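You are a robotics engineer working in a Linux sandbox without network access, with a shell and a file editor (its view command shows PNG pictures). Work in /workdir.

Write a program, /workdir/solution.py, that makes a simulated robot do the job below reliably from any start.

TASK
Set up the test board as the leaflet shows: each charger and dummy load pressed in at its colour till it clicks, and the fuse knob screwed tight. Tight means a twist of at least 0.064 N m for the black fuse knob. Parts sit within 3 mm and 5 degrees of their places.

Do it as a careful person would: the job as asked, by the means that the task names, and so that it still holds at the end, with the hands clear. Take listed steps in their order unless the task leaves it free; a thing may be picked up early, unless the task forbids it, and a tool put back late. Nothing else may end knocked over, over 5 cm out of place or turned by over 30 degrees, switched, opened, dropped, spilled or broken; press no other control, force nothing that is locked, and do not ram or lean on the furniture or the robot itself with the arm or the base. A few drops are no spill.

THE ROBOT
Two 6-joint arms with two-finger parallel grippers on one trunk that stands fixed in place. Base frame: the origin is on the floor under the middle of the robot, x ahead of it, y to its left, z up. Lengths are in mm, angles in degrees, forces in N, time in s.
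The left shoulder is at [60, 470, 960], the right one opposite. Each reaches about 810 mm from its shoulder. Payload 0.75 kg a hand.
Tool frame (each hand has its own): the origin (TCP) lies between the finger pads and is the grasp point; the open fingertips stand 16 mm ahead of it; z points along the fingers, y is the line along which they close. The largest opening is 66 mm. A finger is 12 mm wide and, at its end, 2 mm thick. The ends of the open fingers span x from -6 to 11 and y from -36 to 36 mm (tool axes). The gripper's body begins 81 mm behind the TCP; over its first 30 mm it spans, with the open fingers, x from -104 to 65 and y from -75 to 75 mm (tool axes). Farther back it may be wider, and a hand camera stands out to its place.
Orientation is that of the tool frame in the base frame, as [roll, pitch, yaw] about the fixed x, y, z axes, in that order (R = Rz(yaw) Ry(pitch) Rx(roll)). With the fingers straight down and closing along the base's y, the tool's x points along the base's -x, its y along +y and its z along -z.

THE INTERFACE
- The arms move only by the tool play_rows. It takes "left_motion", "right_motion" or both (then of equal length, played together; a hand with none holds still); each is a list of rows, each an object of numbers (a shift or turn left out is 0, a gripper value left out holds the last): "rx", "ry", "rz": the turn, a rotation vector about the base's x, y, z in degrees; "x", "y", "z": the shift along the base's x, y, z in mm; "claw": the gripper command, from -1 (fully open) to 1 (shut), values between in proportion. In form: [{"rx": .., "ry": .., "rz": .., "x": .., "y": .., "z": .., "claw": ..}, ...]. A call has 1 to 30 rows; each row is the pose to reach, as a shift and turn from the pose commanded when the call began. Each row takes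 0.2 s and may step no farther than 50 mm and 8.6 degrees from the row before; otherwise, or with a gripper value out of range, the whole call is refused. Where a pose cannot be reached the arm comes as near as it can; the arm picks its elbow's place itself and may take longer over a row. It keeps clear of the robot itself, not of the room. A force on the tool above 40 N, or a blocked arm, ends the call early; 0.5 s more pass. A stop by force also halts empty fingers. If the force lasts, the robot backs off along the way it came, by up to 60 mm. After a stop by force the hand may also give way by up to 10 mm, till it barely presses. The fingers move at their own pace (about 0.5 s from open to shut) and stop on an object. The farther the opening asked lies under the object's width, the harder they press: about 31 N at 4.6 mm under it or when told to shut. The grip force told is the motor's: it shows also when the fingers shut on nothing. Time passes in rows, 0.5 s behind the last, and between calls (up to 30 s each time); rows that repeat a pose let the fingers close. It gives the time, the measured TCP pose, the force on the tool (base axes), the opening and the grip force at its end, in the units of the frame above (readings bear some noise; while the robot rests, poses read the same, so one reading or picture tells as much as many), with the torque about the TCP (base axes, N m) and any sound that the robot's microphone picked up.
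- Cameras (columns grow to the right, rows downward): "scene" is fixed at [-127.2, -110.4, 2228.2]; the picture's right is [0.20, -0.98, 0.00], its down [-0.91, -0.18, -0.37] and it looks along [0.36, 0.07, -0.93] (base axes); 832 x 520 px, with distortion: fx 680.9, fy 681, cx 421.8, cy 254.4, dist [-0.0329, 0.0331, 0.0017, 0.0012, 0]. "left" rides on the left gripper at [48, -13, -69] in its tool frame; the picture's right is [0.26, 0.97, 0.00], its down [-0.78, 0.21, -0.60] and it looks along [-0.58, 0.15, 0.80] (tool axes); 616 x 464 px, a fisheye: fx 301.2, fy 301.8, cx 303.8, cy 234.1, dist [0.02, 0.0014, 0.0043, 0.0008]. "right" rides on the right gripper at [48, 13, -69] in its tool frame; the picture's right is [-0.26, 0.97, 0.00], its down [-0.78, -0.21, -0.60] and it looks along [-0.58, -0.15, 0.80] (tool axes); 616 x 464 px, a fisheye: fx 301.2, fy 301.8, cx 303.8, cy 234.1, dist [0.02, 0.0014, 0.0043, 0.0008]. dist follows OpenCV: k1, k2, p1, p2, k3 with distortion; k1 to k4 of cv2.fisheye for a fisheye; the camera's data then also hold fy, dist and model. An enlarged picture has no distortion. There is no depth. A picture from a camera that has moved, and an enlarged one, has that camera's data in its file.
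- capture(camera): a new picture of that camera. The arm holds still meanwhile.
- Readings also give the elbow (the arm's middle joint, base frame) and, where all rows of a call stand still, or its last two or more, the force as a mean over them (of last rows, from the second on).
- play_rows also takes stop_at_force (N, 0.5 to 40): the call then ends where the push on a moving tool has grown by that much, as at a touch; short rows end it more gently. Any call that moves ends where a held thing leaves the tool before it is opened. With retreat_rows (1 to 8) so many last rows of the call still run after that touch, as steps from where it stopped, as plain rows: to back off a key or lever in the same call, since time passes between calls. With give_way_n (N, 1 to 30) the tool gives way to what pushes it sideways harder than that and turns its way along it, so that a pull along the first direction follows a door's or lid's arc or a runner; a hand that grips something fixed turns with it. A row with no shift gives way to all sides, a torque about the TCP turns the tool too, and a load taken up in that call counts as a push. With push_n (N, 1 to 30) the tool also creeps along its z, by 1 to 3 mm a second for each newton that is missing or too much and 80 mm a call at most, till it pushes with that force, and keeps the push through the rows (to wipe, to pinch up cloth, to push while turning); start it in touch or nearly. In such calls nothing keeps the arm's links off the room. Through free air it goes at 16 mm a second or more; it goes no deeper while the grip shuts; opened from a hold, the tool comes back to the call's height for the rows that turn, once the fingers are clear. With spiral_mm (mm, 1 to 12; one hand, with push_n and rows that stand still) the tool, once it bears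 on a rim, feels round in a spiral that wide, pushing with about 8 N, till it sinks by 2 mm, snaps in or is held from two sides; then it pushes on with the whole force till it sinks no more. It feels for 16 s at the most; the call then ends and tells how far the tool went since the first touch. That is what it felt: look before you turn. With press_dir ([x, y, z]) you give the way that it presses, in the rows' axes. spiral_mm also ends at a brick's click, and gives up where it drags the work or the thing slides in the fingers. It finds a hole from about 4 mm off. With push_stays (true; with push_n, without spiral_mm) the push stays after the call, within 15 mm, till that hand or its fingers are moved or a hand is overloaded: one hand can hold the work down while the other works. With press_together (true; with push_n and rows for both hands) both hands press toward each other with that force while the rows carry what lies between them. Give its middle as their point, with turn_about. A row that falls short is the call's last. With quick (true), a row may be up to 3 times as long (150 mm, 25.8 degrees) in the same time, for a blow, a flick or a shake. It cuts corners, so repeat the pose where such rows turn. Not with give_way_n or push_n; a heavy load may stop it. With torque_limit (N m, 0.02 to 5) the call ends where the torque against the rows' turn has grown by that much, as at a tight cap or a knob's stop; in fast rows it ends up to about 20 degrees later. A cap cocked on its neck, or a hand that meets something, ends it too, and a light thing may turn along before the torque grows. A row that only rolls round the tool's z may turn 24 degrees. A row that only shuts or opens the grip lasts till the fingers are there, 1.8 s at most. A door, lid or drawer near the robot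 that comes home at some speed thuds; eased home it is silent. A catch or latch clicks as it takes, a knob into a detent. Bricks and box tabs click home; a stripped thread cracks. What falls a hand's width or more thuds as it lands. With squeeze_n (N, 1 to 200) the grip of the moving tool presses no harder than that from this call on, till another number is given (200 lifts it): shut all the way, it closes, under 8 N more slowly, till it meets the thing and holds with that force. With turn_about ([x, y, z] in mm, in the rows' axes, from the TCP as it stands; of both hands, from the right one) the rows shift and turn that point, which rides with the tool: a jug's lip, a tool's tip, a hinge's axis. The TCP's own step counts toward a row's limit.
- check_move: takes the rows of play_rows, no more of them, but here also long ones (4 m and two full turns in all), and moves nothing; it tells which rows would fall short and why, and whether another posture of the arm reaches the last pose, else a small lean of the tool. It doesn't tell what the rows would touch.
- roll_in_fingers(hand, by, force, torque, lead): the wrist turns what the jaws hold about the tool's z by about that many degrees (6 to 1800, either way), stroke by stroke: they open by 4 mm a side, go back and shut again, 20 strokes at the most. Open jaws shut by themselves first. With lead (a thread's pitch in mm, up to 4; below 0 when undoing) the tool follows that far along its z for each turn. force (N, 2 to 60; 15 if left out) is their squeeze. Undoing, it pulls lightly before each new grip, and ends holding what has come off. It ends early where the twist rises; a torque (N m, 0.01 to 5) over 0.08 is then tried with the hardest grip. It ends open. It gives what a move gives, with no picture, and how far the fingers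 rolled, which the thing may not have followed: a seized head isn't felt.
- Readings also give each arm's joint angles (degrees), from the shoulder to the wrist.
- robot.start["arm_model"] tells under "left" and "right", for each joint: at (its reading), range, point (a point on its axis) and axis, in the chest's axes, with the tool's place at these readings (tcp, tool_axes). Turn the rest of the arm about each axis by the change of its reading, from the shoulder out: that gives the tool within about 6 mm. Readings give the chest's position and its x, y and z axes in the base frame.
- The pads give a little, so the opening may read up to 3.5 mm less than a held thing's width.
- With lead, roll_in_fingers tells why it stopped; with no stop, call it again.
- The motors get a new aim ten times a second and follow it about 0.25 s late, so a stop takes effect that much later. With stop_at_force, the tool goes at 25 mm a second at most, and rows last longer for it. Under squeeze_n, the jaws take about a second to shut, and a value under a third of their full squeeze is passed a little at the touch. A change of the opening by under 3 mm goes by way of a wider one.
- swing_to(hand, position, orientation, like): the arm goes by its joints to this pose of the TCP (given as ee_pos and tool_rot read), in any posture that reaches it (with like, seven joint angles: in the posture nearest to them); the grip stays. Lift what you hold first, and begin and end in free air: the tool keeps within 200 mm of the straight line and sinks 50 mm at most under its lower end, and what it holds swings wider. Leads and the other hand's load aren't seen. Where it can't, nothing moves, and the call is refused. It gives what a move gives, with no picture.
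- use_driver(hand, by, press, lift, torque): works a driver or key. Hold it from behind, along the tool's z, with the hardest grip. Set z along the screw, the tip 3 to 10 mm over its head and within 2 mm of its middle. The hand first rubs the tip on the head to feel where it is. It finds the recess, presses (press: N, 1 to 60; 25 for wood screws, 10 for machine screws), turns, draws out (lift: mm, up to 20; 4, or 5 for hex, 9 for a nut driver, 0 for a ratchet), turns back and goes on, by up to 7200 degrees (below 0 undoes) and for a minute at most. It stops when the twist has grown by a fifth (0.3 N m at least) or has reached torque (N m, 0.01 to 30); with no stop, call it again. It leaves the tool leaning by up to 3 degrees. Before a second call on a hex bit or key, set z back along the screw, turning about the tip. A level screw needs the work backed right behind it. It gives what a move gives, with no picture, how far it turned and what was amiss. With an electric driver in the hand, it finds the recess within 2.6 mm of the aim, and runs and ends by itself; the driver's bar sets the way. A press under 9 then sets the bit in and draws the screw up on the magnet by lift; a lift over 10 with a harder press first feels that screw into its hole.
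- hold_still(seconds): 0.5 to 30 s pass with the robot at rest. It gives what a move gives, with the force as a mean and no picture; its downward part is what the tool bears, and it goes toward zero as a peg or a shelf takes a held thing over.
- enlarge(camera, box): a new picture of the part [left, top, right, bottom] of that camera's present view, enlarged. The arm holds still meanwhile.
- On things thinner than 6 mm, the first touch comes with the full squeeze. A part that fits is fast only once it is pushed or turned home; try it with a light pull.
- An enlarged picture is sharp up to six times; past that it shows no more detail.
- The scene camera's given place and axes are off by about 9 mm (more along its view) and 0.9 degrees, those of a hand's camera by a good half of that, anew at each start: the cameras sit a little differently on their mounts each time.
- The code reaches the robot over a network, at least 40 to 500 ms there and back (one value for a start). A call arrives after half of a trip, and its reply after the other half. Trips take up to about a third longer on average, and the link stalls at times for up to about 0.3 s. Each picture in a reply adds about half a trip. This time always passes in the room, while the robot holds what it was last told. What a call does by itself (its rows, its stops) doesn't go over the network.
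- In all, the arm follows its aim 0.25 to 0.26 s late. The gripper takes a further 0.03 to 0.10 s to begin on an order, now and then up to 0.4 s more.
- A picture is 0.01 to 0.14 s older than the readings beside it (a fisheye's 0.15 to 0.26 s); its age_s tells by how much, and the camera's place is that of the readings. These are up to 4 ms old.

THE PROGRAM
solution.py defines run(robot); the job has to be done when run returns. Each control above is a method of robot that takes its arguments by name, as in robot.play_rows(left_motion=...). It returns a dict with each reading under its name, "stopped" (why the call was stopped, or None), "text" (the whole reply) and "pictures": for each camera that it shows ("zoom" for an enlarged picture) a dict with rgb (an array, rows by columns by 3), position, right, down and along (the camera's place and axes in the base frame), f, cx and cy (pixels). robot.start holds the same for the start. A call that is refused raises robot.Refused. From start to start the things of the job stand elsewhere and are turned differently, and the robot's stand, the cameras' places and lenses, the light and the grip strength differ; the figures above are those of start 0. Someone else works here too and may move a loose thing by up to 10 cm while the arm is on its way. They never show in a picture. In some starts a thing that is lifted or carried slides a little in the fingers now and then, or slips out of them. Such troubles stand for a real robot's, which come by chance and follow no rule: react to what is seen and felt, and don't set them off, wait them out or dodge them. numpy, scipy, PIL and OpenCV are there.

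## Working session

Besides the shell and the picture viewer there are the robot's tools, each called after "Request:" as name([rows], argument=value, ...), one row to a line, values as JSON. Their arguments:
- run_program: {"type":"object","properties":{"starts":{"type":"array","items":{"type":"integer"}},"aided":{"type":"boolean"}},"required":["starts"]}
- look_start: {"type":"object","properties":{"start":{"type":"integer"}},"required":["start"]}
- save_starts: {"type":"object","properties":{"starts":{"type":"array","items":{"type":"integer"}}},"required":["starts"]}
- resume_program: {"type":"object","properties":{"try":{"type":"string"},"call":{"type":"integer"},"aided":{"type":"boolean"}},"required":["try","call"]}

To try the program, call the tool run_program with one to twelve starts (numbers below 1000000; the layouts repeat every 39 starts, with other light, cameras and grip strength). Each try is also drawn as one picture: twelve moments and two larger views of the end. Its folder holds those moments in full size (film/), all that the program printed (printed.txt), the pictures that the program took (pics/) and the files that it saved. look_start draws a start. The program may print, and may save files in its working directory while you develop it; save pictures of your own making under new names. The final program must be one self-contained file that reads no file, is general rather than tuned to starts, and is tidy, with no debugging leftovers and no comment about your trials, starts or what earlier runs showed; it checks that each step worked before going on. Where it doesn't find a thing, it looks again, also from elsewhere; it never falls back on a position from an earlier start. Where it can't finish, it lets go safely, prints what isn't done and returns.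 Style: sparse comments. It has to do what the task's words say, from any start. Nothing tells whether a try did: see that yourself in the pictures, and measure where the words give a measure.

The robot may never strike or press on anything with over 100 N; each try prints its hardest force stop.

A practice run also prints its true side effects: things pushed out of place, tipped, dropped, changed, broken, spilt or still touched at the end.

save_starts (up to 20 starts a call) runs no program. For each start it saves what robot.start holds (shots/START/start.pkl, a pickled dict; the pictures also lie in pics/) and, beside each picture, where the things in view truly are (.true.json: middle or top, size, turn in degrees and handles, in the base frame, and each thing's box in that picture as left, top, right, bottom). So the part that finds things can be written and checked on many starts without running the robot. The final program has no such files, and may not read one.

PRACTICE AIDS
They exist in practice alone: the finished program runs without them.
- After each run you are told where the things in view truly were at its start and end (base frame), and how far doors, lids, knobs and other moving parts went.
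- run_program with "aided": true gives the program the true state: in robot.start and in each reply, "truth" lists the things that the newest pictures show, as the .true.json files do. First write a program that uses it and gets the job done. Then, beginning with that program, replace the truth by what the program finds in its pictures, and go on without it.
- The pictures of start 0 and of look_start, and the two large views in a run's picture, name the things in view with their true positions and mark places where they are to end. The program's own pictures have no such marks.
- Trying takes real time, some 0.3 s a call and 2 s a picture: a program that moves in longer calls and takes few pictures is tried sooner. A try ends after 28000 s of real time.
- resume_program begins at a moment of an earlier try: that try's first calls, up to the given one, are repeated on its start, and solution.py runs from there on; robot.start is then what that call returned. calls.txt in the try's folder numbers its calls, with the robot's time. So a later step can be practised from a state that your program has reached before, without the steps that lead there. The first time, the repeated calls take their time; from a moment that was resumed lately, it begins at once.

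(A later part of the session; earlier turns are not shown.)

View /workdir/runs/030_start82/film.png

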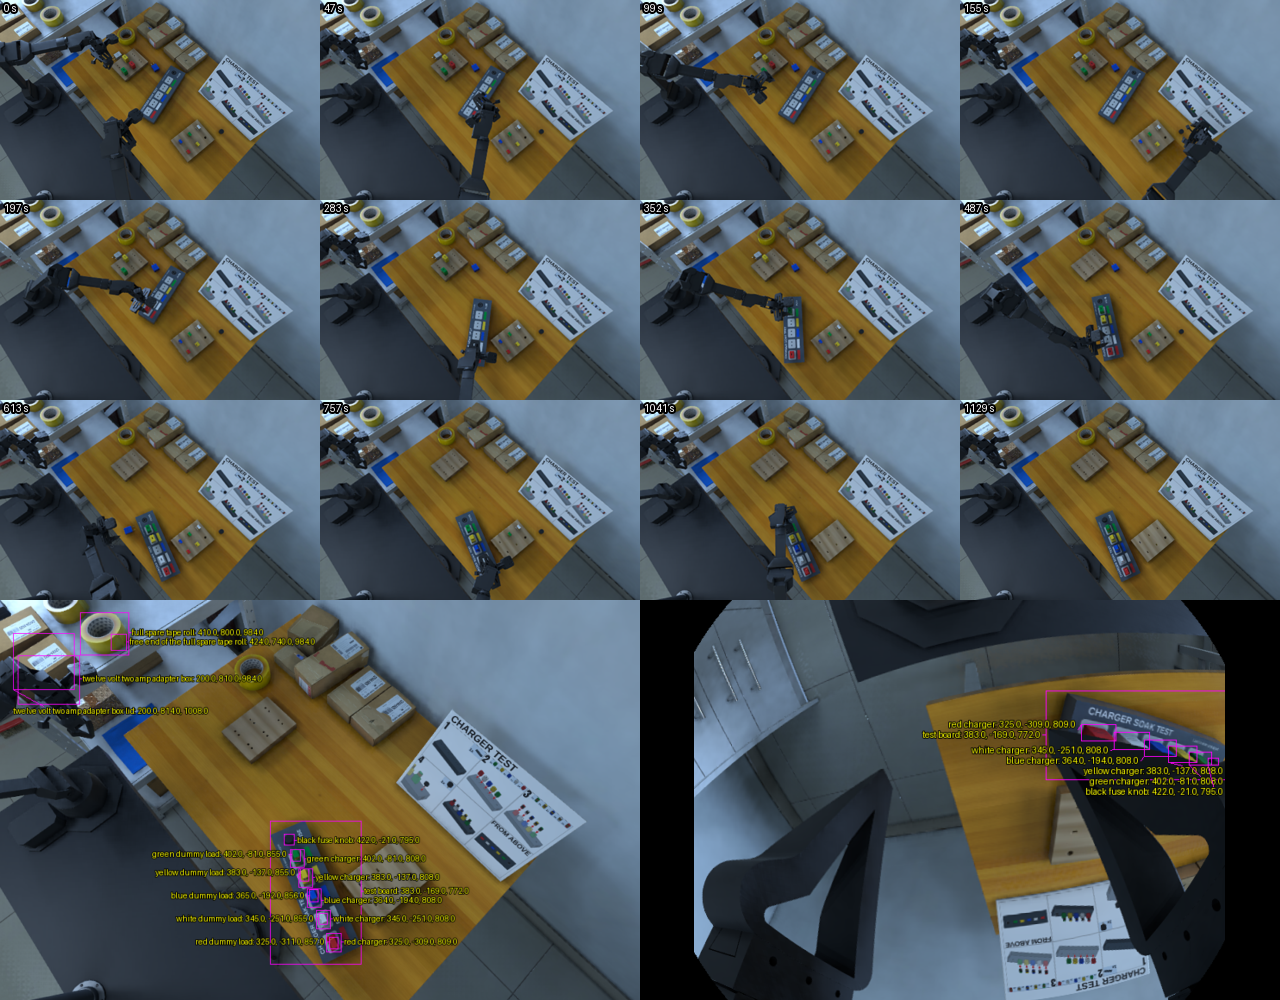

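```bash
cd /workdir/dev; wc -l src/*.py; cat src/a_geom.py src/b_view.py src/c_arm.py
```

```text
    91 src/a_geom.py
   199 src/b_view.py
   306 src/c_arm.py
   129 src/d_board.py
   199 src/e_parts.py
   225 src/f_bench.py
   148 src/g_plan.py
   129 src/h_tow.py
   165 src/i_survey.py
   450 src/j_job.py
  2041 total
"""Sets up the charger test board: chargers first, then dummy loads, then the fuse knob."""
import copy
import itertools
from dataclasses import dataclass

import cv2
import numpy as np
from scipy import ndimage
from scipy.optimize import least_squares
from scipy.spatial.transform import Rotation

X, Y, Z = np.eye(3)
TABLE = 750.0
COLOURS = ("red", "white", "blue", "yellow", "green")
SIDES = {"left": 1, "right": -1}


class Trouble(Exception):
    """A step did not work and may be tried again."""


# ---------------------------------------------------------------- geometry

def rot(vector):
    return Rotation.from_rotvec(np.radians(vector)).as_matrix()


def rotvec(R):
    return np.degrees(Rotation.from_matrix(R).as_rotvec())


def pose(p=(0, 0, 0), R=np.eye(3)):
    T = np.eye(4)
    T[:3, :3], T[:3, 3] = R, p
    return T


def flat_pose(x, y, z, yaw):
    return pose((x, y, z), rot(Z * yaw))


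def inv(T):
    return pose(-T[:3, :3].T @ T[:3, 3], T[:3, :3].T)


def apply(T, points):
    return np.asarray(points, float) @ T[:3, :3].T + T[:3, 3]


def shifted(T, shift):
    return pose(T[:3, 3] + shift, T[:3, :3])


def turned(T, vector, about):
    R = rot(vector)
    return pose(about + R @ (T[:3, 3] - about), R @ T[:3, :3])


def norm(v):
    return np.linalg.norm(v, axis=-1)


def unit(v):
    return v / np.maximum(norm(v), 1e-9)[..., None]


def heading(v):
    return np.degrees(np.arctan2(v[..., 1], v[..., 0]))


def wrap(angle):
    return (angle + 180) % 360 - 180


def angle_between(a, b):
    return np.degrees(np.arccos(np.clip(unit(a) @ unit(b), -1, 1)))


def turn_onto(a, b):
    """The smallest rotation vector that takes direction a to b."""
    return unit(np.cross(a, b)) * angle_between(a, b)


def gap(A, B):
    """Distance and angle between two poses."""
    return norm(A[:3, 3] - B[:3, 3]), 2 * np.degrees(np.arcsin(min(np.linalg.norm(A[:3, :3] - B[:3, :3]) / 8 ** 0.5, 1)))


def corners(low, high):
    return np.array(list(itertools.product(*zip(low, high))), float)


# ---------------------------------------------------------------- pictures and edge fitting

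class View:
    """A picture with its camera; T takes camera coordinates to the base frame."""

    def __init__(self, picture, T=None, white=None):
        self.rgb = np.ascontiguousarray(picture["rgb"])
        self.size = np.array(self.rgb.shape[1::-1])
        self.f = np.array([picture["f"], picture.get("fy", picture["f"])], float)
        self.centre = np.array([picture["cx"], picture["cy"]], float)
        self.dist = None if picture.get("dist") is None else np.array(picture["dist"])
        self.fisheye = picture.get("model") == "fisheye"
        axes = np.array([picture["right"], picture["down"], picture["along"]]).T
        self.T = pose(picture["position"], Rotation.from_matrix(axes).as_matrix()) if T is None else T
        self.white, self.blurred, self.masks = white, {}, None
        self.hidden = np.zeros(self.rgb.shape[:2], np.uint8)

    @property
    def eye(self):
        return self.T[:3, 3]

    def project(self, points):
        c = (np.asarray(points, float) - self.eye) @ self.T[:3, :3]
        xy = c[..., :2] / np.maximum(c[..., 2:], 1.0)
        if self.dist is not None:
            k, r = self.dist, np.maximum(norm(xy), 1e-9)[..., None]
            if self.fisheye:
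                t = np.arctan(r)
                xy = xy / r * t * (1 + k[0] * t ** 2 + k[1] * t ** 4 + k[2] * t ** 6 + k[3] * t ** 8)
            else:
                r = np.minimum(r, 1.2)
                xy = xy * (1 + k[0] * r ** 2 + k[1] * r ** 4 + 2 * (xy @ k[[3, 2]])[..., None]) + r ** 2 * k[[3, 2]]
        return xy * self.f + self.centre

    def ray(self, pixel):
        """The direction of a pixel of an enlarged picture."""
        return unit(self.T[:3, :3] @ np.append((np.asarray(pixel) - self.centre) / self.f, 1))

    def on_level(self, pixel, z):
        ray = self.ray(pixel)
        return self.eye + ray * (z - self.eye[2]) / ray[2]

    def scale(self, point):
        """Pixels per millimetre at a point."""
        return self.f[0] / max((point - self.eye) @ self.T[:3, 2], 10)

    def inside(self, pixels, margin=2):
        return np.all((pixels >= margin) & (pixels <= self.size - 1 - margin), axis=-1)

    def image(self, sigma):
        if sigma not in self.blurred:
            self.blurred[sigma] = cv2.GaussianBlur(self.rgb.astype(np.float32), (0, 0), sigma)
        return self.blurred[sigma]

    def material(self, name):
        if self.masks is None:
            self.masks = colour_maps(self.image(1.0), self.white)
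        return self.masks[name]

    def stencil(self, name):
        """The same view, showing nothing but one material."""
        other = copy.copy(self)
        other.rgb, other.blurred = np.dstack([cv2.medianBlur(self.material(name) * np.uint8(100), 3)] * 3), {}
        return other

    def unhidden(self):
        other = copy.copy(self)
        other.hidden = np.zeros_like(self.hidden)
        return other

    def outline(self, points):
        return cv2.convexHull(np.clip(self.project(points), -3e4, 3e4).astype(np.float32))[:, 0]

    def mask(self, points):
        """The pixels covered by the convex hull of the points."""
        out, points = np.zeros_like(self.hidden), points[(points - self.eye) @ self.T[:3, 2] > 4]
        if len(points) > 2:
            cv2.fillConvexPoly(out, np.round(self.outline(points) * 8).astype(np.int32), 1, shift=3)
        return out

    def hide(self, points, grow=3):
        self.hidden = self.hidden | cv2.dilate(self.mask(points), disc(grow))

    def free(self, pixels):
        index = np.clip(np.round(pixels).astype(int), 0, self.size - 1)
        return self.inside(pixels) & (self.hidden[index[..., 1], index[..., 0]] == 0)


def disc(radius):
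    steps = np.arange(-int(radius), int(radius) + 1)
    return (np.hypot(*np.meshgrid(steps, steps)) <= radius + 0.45).astype(np.uint8)


def sample(image, pixels):
    pixels = np.asarray(pixels, np.float32)
    return cv2.remap(image, pixels[..., 0], pixels[..., 1], cv2.INTER_LINEAR, borderMode=cv2.BORDER_REPLICATE)


# An edge is an array of rows: point, tangent, sense, group. Seen from outside, the sense is
# +1 where the left of the tangent is brighter, -1 where it is darker, and 0 where either may be.

def edge(points, tangents, sense=0, group=0):
    points = np.asarray(points, float)
    rest = np.broadcast_to([sense, group], (len(points), 2))
    return np.hstack([points, unit(np.broadcast_to(tangents, points.shape).astype(float)), rest])


def line(a, b, step, sense=0, group=0):
    a, b = np.array(a, float), np.array(b, float)
    n = max(2, int(norm(b - a) / step))
    return edge(a + (np.arange(n)[:, None] + 0.5) / n * (b - a), b - a, sense, group)


def circle(centre, radius, n, sense=0, group=0):
    t = np.arange(n) * 2 * np.pi / n
    out = np.stack([np.cos(t), np.sin(t), 0 * t], 1)
    return edge(np.array(centre) + radius * out, np.cross(Z, out), sense, group)


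def rectangle(centre, half, corner, step, sense=0, group=0):
    ends = np.array(centre) + np.array([(-1, -1, 0), (1, -1, 0), (1, 1, 0), (-1, 1, 0)]) * (*half, 0)
    return np.vstack([line(a + unit(b - a) * corner, b - unit(b - a) * corner, step, sense, group)
                      for a, b in zip(ends, np.roll(ends, -1, 0))])


def measure(view, edges, T, reach):
    """Looks across each edge point for the nearest strong step in the picture."""
    points = apply(T, edges[:, :3])
    pixels = view.project(points)
    along = view.project(points + 0.1 * edges[:, 3:6] @ T[:3, :3].T) - pixels
    normals = unit(along)[:, ::-1] * (1, -1)
    seen = view.free(pixels) & (norm(along) > 1e-3) & ((points - view.eye) @ view.T[:3, 2] > 10)
    edges, pixels, normals, along = edges[seen], pixels[seen], normals[seen], unit(along[seen])
    if len(edges) < 3:
        return edges[:0], pixels[:0], normals[:0], np.zeros(0)
    offsets = np.arange(-np.ceil(reach) - 2, np.ceil(reach) + 3)
    across = pixels[:, None] + offsets[:, None] * normals[:, None]
    image = view.image(0.8 if reach < 6 else 1.5)
    profile = sum(sample(image, across + k * along[:, None]) for k in (-1.5, 0, 1.5)) / 3
    step = (profile[:, 2:] - profile[:, :-2]) / 2
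    size = norm(step)
    size = np.where(edges[:, 6:7] * step.sum(2) < 0, 0, size) * view.free(across[:, 1:-1])
    offsets = offsets[1:-1]
    peaks = (size[:, 1:-1] >= size[:, :-2]) & (size[:, 1:-1] > size[:, 2:])
    merit = peaks * np.sqrt(size[:, 1:-1]) * np.exp(-0.5 * (offsets[1:-1] / reach) ** 2)
    i, k = np.arange(len(edges)), merit.argmax(1) + 1
    before, top, after = size[i, k - 1], size[i, k], size[i, k + 1]
    offset = offsets[k] + np.clip(0.5 * (before - after) / np.minimum(before - 2 * top + after, -1e-6), -1, 1)
    strength = np.where(merit.max(1) > 0, top, 0)
    return edges, pixels + offset[:, None] * normals, normals, strength


class Fit:
    """A pose found in pictures, with the share of edge points that agree with it."""

    def __init__(self, T, hits, groups, spread):
        self.T, self.hits, self.groups, self.spread = T, hits, groups, spread
        self.count = int(hits.sum())
        self.share = self.count / max(len(hits), 1)

    def merit(self):
        return self.count * self.share

    def share_of(self, group):
        chosen = self.groups == group
        return self.hits[chosen].mean() if chosen.sum() >= 3 else np.nan


def fit_edges(views, model, T, reaches=(12, 8, 5, 3, 2, 2), sigma=(20, 20, 20, 10, 10, 10), prior=None, axes=np.eye(3)):
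    """Moves the model's pose till its edges lie on those of the pictures.

    model(eye) gives the edges seen from a point of the model's frame. sigma tells how far the pose
    may differ from the prior, as shifts along and turns about the given axes."""
    prior = T if prior is None else prior
    basis = np.kron(np.eye(2), axes.T) / np.array(sigma, float)[:, None]
    for reach in reaches:
        found = [measure(v, model(apply(inv(T), v.eye)), T, reach) for v in views]
        strength = np.concatenate([m[3] for m in found])
        trust = np.clip((strength - 0.8) / 3, 0, 1)
        if len(trust) < 6:
            return Fit(T, np.zeros(1, bool), np.zeros(1), np.full(6, 99.0))
        for width in (1.2, 0.8, 0.6):
            J, miss = [], []
            for view, (edges, targets, normals, _) in zip(views, found):
                points = apply(T, edges[:, :3])
                pixels = view.project(points)
                slope = np.stack([((view.project(points + 0.05 * a) - pixels) * normals).sum(1) for a in np.eye(3)], 1) / 0.05
                J.append(np.hstack([slope, np.radians(np.cross(points - T[:3, 3], slope))]))
                miss.append(((targets - pixels) * normals).sum(1))
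            J, miss = np.vstack(J), np.concatenate(miss)
            weight = trust * np.clip(1 - (miss / (width * reach + 0.4)) ** 2, 0, 1) ** 2 / (0.7 + 0.3 * reach) ** 2
            back = np.r_[prior[:3, 3] - T[:3, 3], rotvec(prior[:3, :3] @ T[:3, :3].T)]
            H = J.T @ (J * weight[:, None]) + basis.T @ basis
            step = np.linalg.solve(H, J.T @ (weight * miss) + basis.T @ basis @ back)
            T = pose(T[:3, 3] + step[:3], rot(step[3:]) @ T[:3, :3])
    hits = (np.abs(miss - J @ step) < 1.3) & (trust > 0.15)
    return Fit(T, hits, np.concatenate([m[0][:, 7] for m in found]), np.sqrt(np.diag(np.linalg.inv(H))))


# ---------------------------------------------------------------- arms

UPPER, FORE, HAND = np.array([60.0, 0, 300]), 300.0, 199.7
JOINT_LOW = np.array([-170, -95, 24, -160, 14, -168.0])
JOINT_HIGH = np.array([170, 66, 165, 160, 118, 168.0])
FRICTION = np.array([0.28, 0.6, 0.4, 0.16, 0.16, 0.2])      # lag of a moving joint, degrees
STIFFNESS = np.array([80, 200, 200, 60, 80, 17.0])          # N m per radian
PACE = np.array([0.21, 0.21, 0.21, 0.15, 0.15, 0.13])        # rows per degree
PARKED = np.array([0.0, -40, 122, 0, 98, 0])
OPEN = 66.0
ZOOM_FIELD = np.array([255.0, 195])                         # how far from a picture's centre zooms reach
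PAD = np.array([4.0, 0, 11])                                # middle of the pads' touch, in the tool's frame


def shoulder(side):
    return np.array([60.0, 470 * SIDES[side], 959.9])


def spin(axis, angle):
    """Rotation matrices about y (axis 1) or z (axis 2) for any array of angles."""
    angle = np.radians(angle)
    i, j = (2, 0) if axis == 1 else (0, 1)
    R = np.zeros(np.shape(angle) + (3, 3))
    R[..., axis, axis] = 1
    R[..., i, i] = R[..., j, j] = np.cos(angle)
    R[..., j, i], R[..., i, j] = np.sin(angle), -np.sin(angle)
    return R


def chain(side, q):
    """Elbow, wrist and tool pose for joint angles (last axis)."""
    q = np.moveaxis(np.asarray(q, float), -1, 0)
    waist = spin(2, q[0])
    elbow = shoulder(side) + waist @ spin(1, q[1]) @ UPPER
    fore = waist @ spin(1, q[1] + q[2])
    wrist = elbow + FORE * fore[..., 2]
    T = np.zeros(q.shape[1:] + (4, 4))
    T[..., :3, :3] = fore @ spin(2, q[3]) @ spin(1, q[4]) @ spin(2, q[5])
    T[..., :3, 3], T[..., 3, 3] = wrist + HAND * T[..., :3, 2], 1
    return elbow, wrist, T


def forward(side, q):
    return chain(side, q)[2]


def inverse(side, T):
    """Joint angles (elbow up, wrist bent forward) for tool poses; a stretched elbow where out of reach."""
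    w = T[..., :3, 3] - HAND * T[..., :3, 2] - shoulder(side)
    a, d, lean = norm(UPPER), norm(w), np.degrees(np.arctan2(UPPER[0], UPPER[2]))
    bend = np.arccos(np.clip((d ** 2 - a ** 2 - FORE ** 2) / (2 * a * FORE), -1, 1))
    upper = np.arctan2(norm(w[..., :2]), w[..., 2]) - np.arctan2(FORE * np.sin(bend), a + FORE * np.cos(bend))
    q = [heading(w), np.degrees(upper) - lean, np.degrees(bend) + lean]
    M = np.swapaxes(spin(2, q[0]) @ spin(1, q[1] + q[2]), -1, -2) @ T[..., :3, :3]
    q += [heading(M[..., :, 2]), np.degrees(np.arccos(np.clip(M[..., 2, 2], -1, 1))),
          np.degrees(np.arctan2(M[..., 2, 1], -M[..., 2, 0]))]
    return np.stack(q, -1)


def tool_axes(yaw, tilt=0.0, roll=0.0):
    """Fingers down, leaning by tilt toward the heading yaw, then rolled about their own axis."""
    return spin(2, yaw) @ spin(1, 180 - np.asarray(tilt, float)) @ spin(2, roll)


# Sections of a finger (z, then the extent in x and in y) and boxes around the rest of the hand, in the tool's frame.
FINGER = np.array([(16.5, -1, 11, 0, 2.5), (-33, -18, 18, 3, 20), (-48, -26, 30, 5, 27), (-81, -25, 26, 6, 29)])
HAND_BOXES = [((-26, -79, -104), (26, 79, -77)), ((36, -28, -94), (70, 28, -62)), ((-109, -26, -151), (-30, 26, -104)),
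              ((-40, -45, -170), (45, 45, -104)), ((-38, -38, -240), (38, 38, -170))]


def shell(low, high, step):
    """Points on the surface of a box."""
    points = np.array(list(itertools.product(*(np.linspace(a, b, int(np.ceil((b - a) / step)) + 1) for a, b in zip(low, high)))))
    return points[np.any(np.isclose(points, low) | np.isclose(points, high), 1)]


def finger_points():
    points = []
    for z in np.r_[16.5:-20:-4, -26:-82:-7.5]:
        x0, x1, y0, y1 = (np.interp(-z, -FINGER[:, 0], column) for column in FINGER.T[1:])
        points.append(np.insert(shell((x0, y0), (x1, y1), 6 if z > -20 else 13), 2, z, 1))
    return np.vstack(points)


FINGER_POINTS = finger_points()
BODY_POINTS = np.vstack([shell(low, high, 18 if high[2] > -80 else 28) for low, high in HAND_BOXES])


def hand_points(width):
    finger = FINGER_POINTS + Y * width / 2
    return np.vstack([finger, finger * (1, -1, 1), BODY_POINTS])


class Arm:
    """One arm, with what has been learned about its base, joint offsets, camera mount and friction."""

    def __init__(self, robot, side):
        self.robot, self.side = robot, side
        self.offset, self.mount, self.stand = np.zeros(6), np.eye(4), np.eye(4)
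        self.sag, self.friction = np.zeros(6), FRICTION.copy()
        self.white, self.clicks = None, 0
        self.part, self.held, self.span = None, None, 0.0
        self.read(robot.start)
        self.command = self.q.copy()
        self.lens = robot.start["pictures"][side]
        self.camera_place = inv(forward(side, self.q)) @ View(self.lens).T

    def read(self, reply):
        R = Rotation.from_euler("xyz", reply[self.side + "_tool_rot"], degrees=True).as_matrix()
        self.q = inverse(self.side, pose(reply[self.side + "_ee_pos"], R))
        self.force = np.array(reply[self.side + "_ft_force"])
        self.torque = np.array(reply[self.side + "_ft_torque"])
        self.width = reply[self.side + "_gripper_width"]
        heard = " ".join(row for row in reply["text"].splitlines() if row.startswith("heard"))
        self.clicks += heard.count("snap") - heard.count("pop")

    def call(self, control, **arguments):
        try:
            reply = control(**arguments)
        except self.robot.Refused as refusal:
            raise Trouble("the robot refused: " + str(refusal)) from refusal
        if self.side + "_ee_pos" in reply:
            self.read(reply)
        return reply

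    def tool_at(self, q):
        return self.stand @ forward(self.side, q + self.offset)

    @property
    def tool(self):
        return self.tool_at(self.q)

    @property
    def camera(self):
        return self.camera_place @ self.mount

    def joints(self, T):
        return inverse(self.side, inv(self.stand) @ T) - self.offset

    def jacobian(self, q, point):
        """Millimetres of a point that rides on the tool, and degrees of turn, per degree of each joint."""
        moves = self.tool_at(q + 1e-3 * np.eye(6)) @ inv(self.tool_at(q))
        return np.array([np.r_[apply(M, point) - point, rotvec(M[:3, :3])] for M in moves]).T / 1e-3

    def slack(self, T):
        """Roughly in degrees, how far tool poses keep from the limits of joints and reach, from the trunk and from the shelf."""
        q = self.joints(T)
        reach = norm(T[..., :3, 3] - HAND * T[..., :3, 2] - shoulder(self.side))
        elbow = SIDES[self.side] * norm(UPPER) * np.sin(np.radians(q[..., 1] + 11.3)) * np.sin(np.radians(q[..., 0]))
        limits = [np.minimum(q - JOINT_LOW, JOINT_HIGH - q).min(-1), (603 - reach) / 2, (T[..., 0, 3] - 240) / 2, (95 - elbow) / 3]
        return np.min(limits, 0)

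    def play(self, commands, width=None, **options):
        """Plays joint commands as rows, with one opening for all or one for each; returns why the robot stopped, if it did."""
        path, last = [], self.command
        for q, opening in zip(commands, np.broadcast_to(width, len(commands))):
            probes = forward(self.side, np.linspace(last, q, 5))
            rows = 4 * (np.array([gap(*probes[k:k + 2]) for k in range(4)]) / (46, 8)).max()
            rows = abs(q[5] - last[5]) / 22 if np.array_equal(q[:5], last[:5]) else max(rows, np.abs(q - last).max() / 9)
            path += [(step, opening) for step in np.linspace(last, q, int(rows) + 2)[1:]]
            last = q
        for k in range(0, len(path), 30):
            start, rows = forward(self.side, self.command), []
            for q, opening in path[k:k + 30]:
                T = forward(self.side, q)
                values = np.r_[T[:3, 3] - start[:3, 3], rotvec(T[:3, :3] @ start[:3, :3].T)]
                rows.append(dict(zip(("x", "y", "z", "rx", "ry", "rz"), values.round(4).tolist())))
                if opening is not None:
                    rows[-1]["claw"] = float(np.clip(1 - 2 * opening / OPEN, -1, 1))
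            stopped = self.call(self.robot.play_rows, **{self.side + "_motion": rows}, **options)["stopped"]
            self.command = self.q.copy() if stopped else q
            if stopped:
                if "now the measured" not in stopped:
                    self.anchor()
                return stopped
        return None

    def anchor(self):
        """Makes the robot's commanded pose a known one; only for free air."""
        T = forward(self.side, self.q)
        angles = Rotation.from_matrix(T[:3, :3]).as_euler("xyz", degrees=True)
        self.command = self.q.copy()
        self.call(self.robot.swing_to, hand=self.side, position=T[:3, 3].tolist(), orientation=angles.tolist())

    def lead(self, q, way=0):
        """How far the command must be ahead of joints that move that way; the shoulder's grows with its load."""
        out = norm((chain(self.side, q)[1] - shoulder(self.side))[:2]) / 400 - 1
        return self.sag + way * self.friction + np.array([0, 0.68, 0, 0, 0, 0]) * out * (0.55 * way - 1)

    def follow(self, path, learn=True, width=None, **options):
        """Moves along joint positions, leading each joint by its sag and friction."""
        commands, start, last, way = [], self.q, self.q, np.zeros(6)
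        for q in path:
            way = np.where(np.abs(q - last) > 0.02, np.sign(q - last), way)
            commands.append(q + self.lead(q, way))
            last = q
        stopped = self.play(commands + commands[-1:], width, **options)
        if learn and not stopped:
            error = np.clip(self.command - self.q - self.lead(self.q, way), -1, 1) * np.abs(way)
            if np.abs(self.q - start).max() > 4:
                self.sag = self.sag + 0.85 * error
            else:
                self.sag = self.sag + 0.35 * error
                self.friction = np.clip(self.friction + 0.35 * error * way, 0.5 * FRICTION, 1.7 * FRICTION)
        return stopped

    def straight(self, T, step=20.0, start=None):
        """Joint positions along the straight line to a pose."""
        start = self.tool if start is None else start
        distance, angle = gap(start, T)
        turn = rotvec(T[:3, :3] @ start[:3, :3].T)
        parts = np.linspace(0, 1, int(max(distance / step, angle / (0.3 * step))) + 2)[1:]
        return self.joints(np.array([pose(start[:3, 3] + t * (T[:3, 3] - start[:3, 3]), rot(t * turn) @ start[:3, :3])
                                     for t in parts]))

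    def move(self, T, step=20.0, **options):
        path = self.straight(T, step)
        if np.abs(np.diff(np.vstack([self.q, path]), axis=0)).max() > 40 or path[:, 2].min() < 13:
            raise Trouble("the arm cannot follow that line")
        self.go(path, **options)

    def lift(self, **options):
        """Raises the hand straight up, slowly at first."""
        self.go(self.joints(np.array([shifted(self.tool, Z * rise) for rise in (4, 9, 15, 22, 30, 42, 55)])), **options)

    def go(self, path, **options):
        stopped = self.follow(path, **options)
        if stopped:
            raise Trouble("the arm was stopped: " + stopped)

    def settle(self, T, point=PAD, within=(1.0, 1.5), angle=1.5, tries=8, glide=Z):
        """Corrects in small steps, each with few joints, till the tool's point is where the pose puts it.

        within gives the tolerances across the direction glide and in height."""
        weights = np.diag(1 / np.r_[within[0], within, [angle] * 3])
        weights[:2, 2] = -glide[:2] / glide[2] / within[0]
        for attempt in range(tries + 1):
            now = self.tool
            miss = weights @ np.r_[apply(T, point) - apply(now, point), rotvec(T[:3, :3] @ now[:3, :3].T)]
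            worst = max(norm(miss[:2]), abs(miss[2]), norm(miss[3:]))
            if worst < 1 + 0.06 * attempt or attempt == tries:
                return worst
            J = weights @ self.jacobian(self.q, apply(now, point))
            options = []
            for used in itertools.product((0, 1), repeat=6):
                step = np.linalg.lstsq(J * used, miss, rcond=None)[0]
                options.append((norm(miss - J @ step) ** 2 + 0.1 ** 2 * ((J * used) ** 2).sum(), step))
            self.go([self.q + min(options[1:], key=lambda option: option[0])[1]])

    def strain(self, force, point, q=None):
        """How far the joints' commands must lead for a point of the tool to push with that force."""
        slopes = self.jacobian(self.q if q is None else q, point)[:3]
        return np.degrees(np.degrees(slopes).T @ force / 1000 / STIFFNESS)

    def grip(self, width, **options):
        self.play([self.command] * 2, width, **options)

    def relax(self):
        """Takes the strain out of the joints, but for a light push down."""
        easy = self.q + self.lead(self.q) + self.strain(-Z * 3, apply(self.tool, PAD))
        self.play(list(np.linspace(self.command, easy, int(np.abs(easy - self.command).max() / 1.5) + 2)[1:]) + [easy] * 2)

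    def let_go(self, opening):
        self.relax()
        self.grip(opening)
        self.lift()

    def outline(self, width):
        """Points on the hand and on what it holds, in the tool's frame."""
        points = hand_points(width)
        return points if self.part is None else np.vstack([points, apply(self.held, self.part.kind.shell)])

    def mask_hand(self, view, tool, width, grow):
        for sign in (-1, 1):
            finger = (FINGER_POINTS + Y * width / 2) * (1, sign, 1)
            for piece in (finger[finger[:, 2] > -34], finger[finger[:, 2] < -33]):
                view.hide(apply(tool, piece), grow)

    def sight(self, tools, points, width=OPEN):
        """The share of the points that the camera would see from each of the tool poses."""
        view = View(self.lens, self.camera)
        self.mask_hand(view, np.eye(4), width, 3)
        if self.part is not None:
            view.hide(apply(self.held, self.part.kind.hull))
        pixels = view.project((points - tools[:, None, :3, 3]) @ tools[:, :3, :3])
        return (view.free(pixels) & np.all(np.abs(pixels - view.centre) < ZOOM_FIELD, -1)).mean(1)

    def look(self, points):
        """An enlarged picture around the points."""
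        whole = View(self.lens, self.tool @ self.camera)
        pixels = np.clip(whole.project(points), whole.centre - ZOOM_FIELD, whole.centre + ZOOM_FIELD)
        half = np.clip(np.ptp(pixels, axis=0).max() / 2, 50, ZOOM_FIELD)
        slack = ZOOM_FIELD - half
        middle = np.clip((pixels.min(0) + pixels.max(0)) / 2, whole.centre - slack, whole.centre + slack)
        box = [int(v) for v in np.r_[middle - half, middle + half]]
        view = View(self.call(self.robot.enlarge, camera=self.side, box=box)["pictures"]["zoom"], white=self.white)
        view.arm, view.q, view.width, view.told = self, self.q, self.width, inv(forward(self.side, self.q)) @ view.T
        self.place(view)
        return view

    def place(self, view):
        """Gives a view its camera's place as it is known now, and hides the fingers in it."""
        tool = self.tool_at(view.q)
        view.T, view.hidden = tool @ view.told @ self.mount, np.zeros_like(view.hidden)
        self.mask_hand(view, tool, view.width, 4)
```

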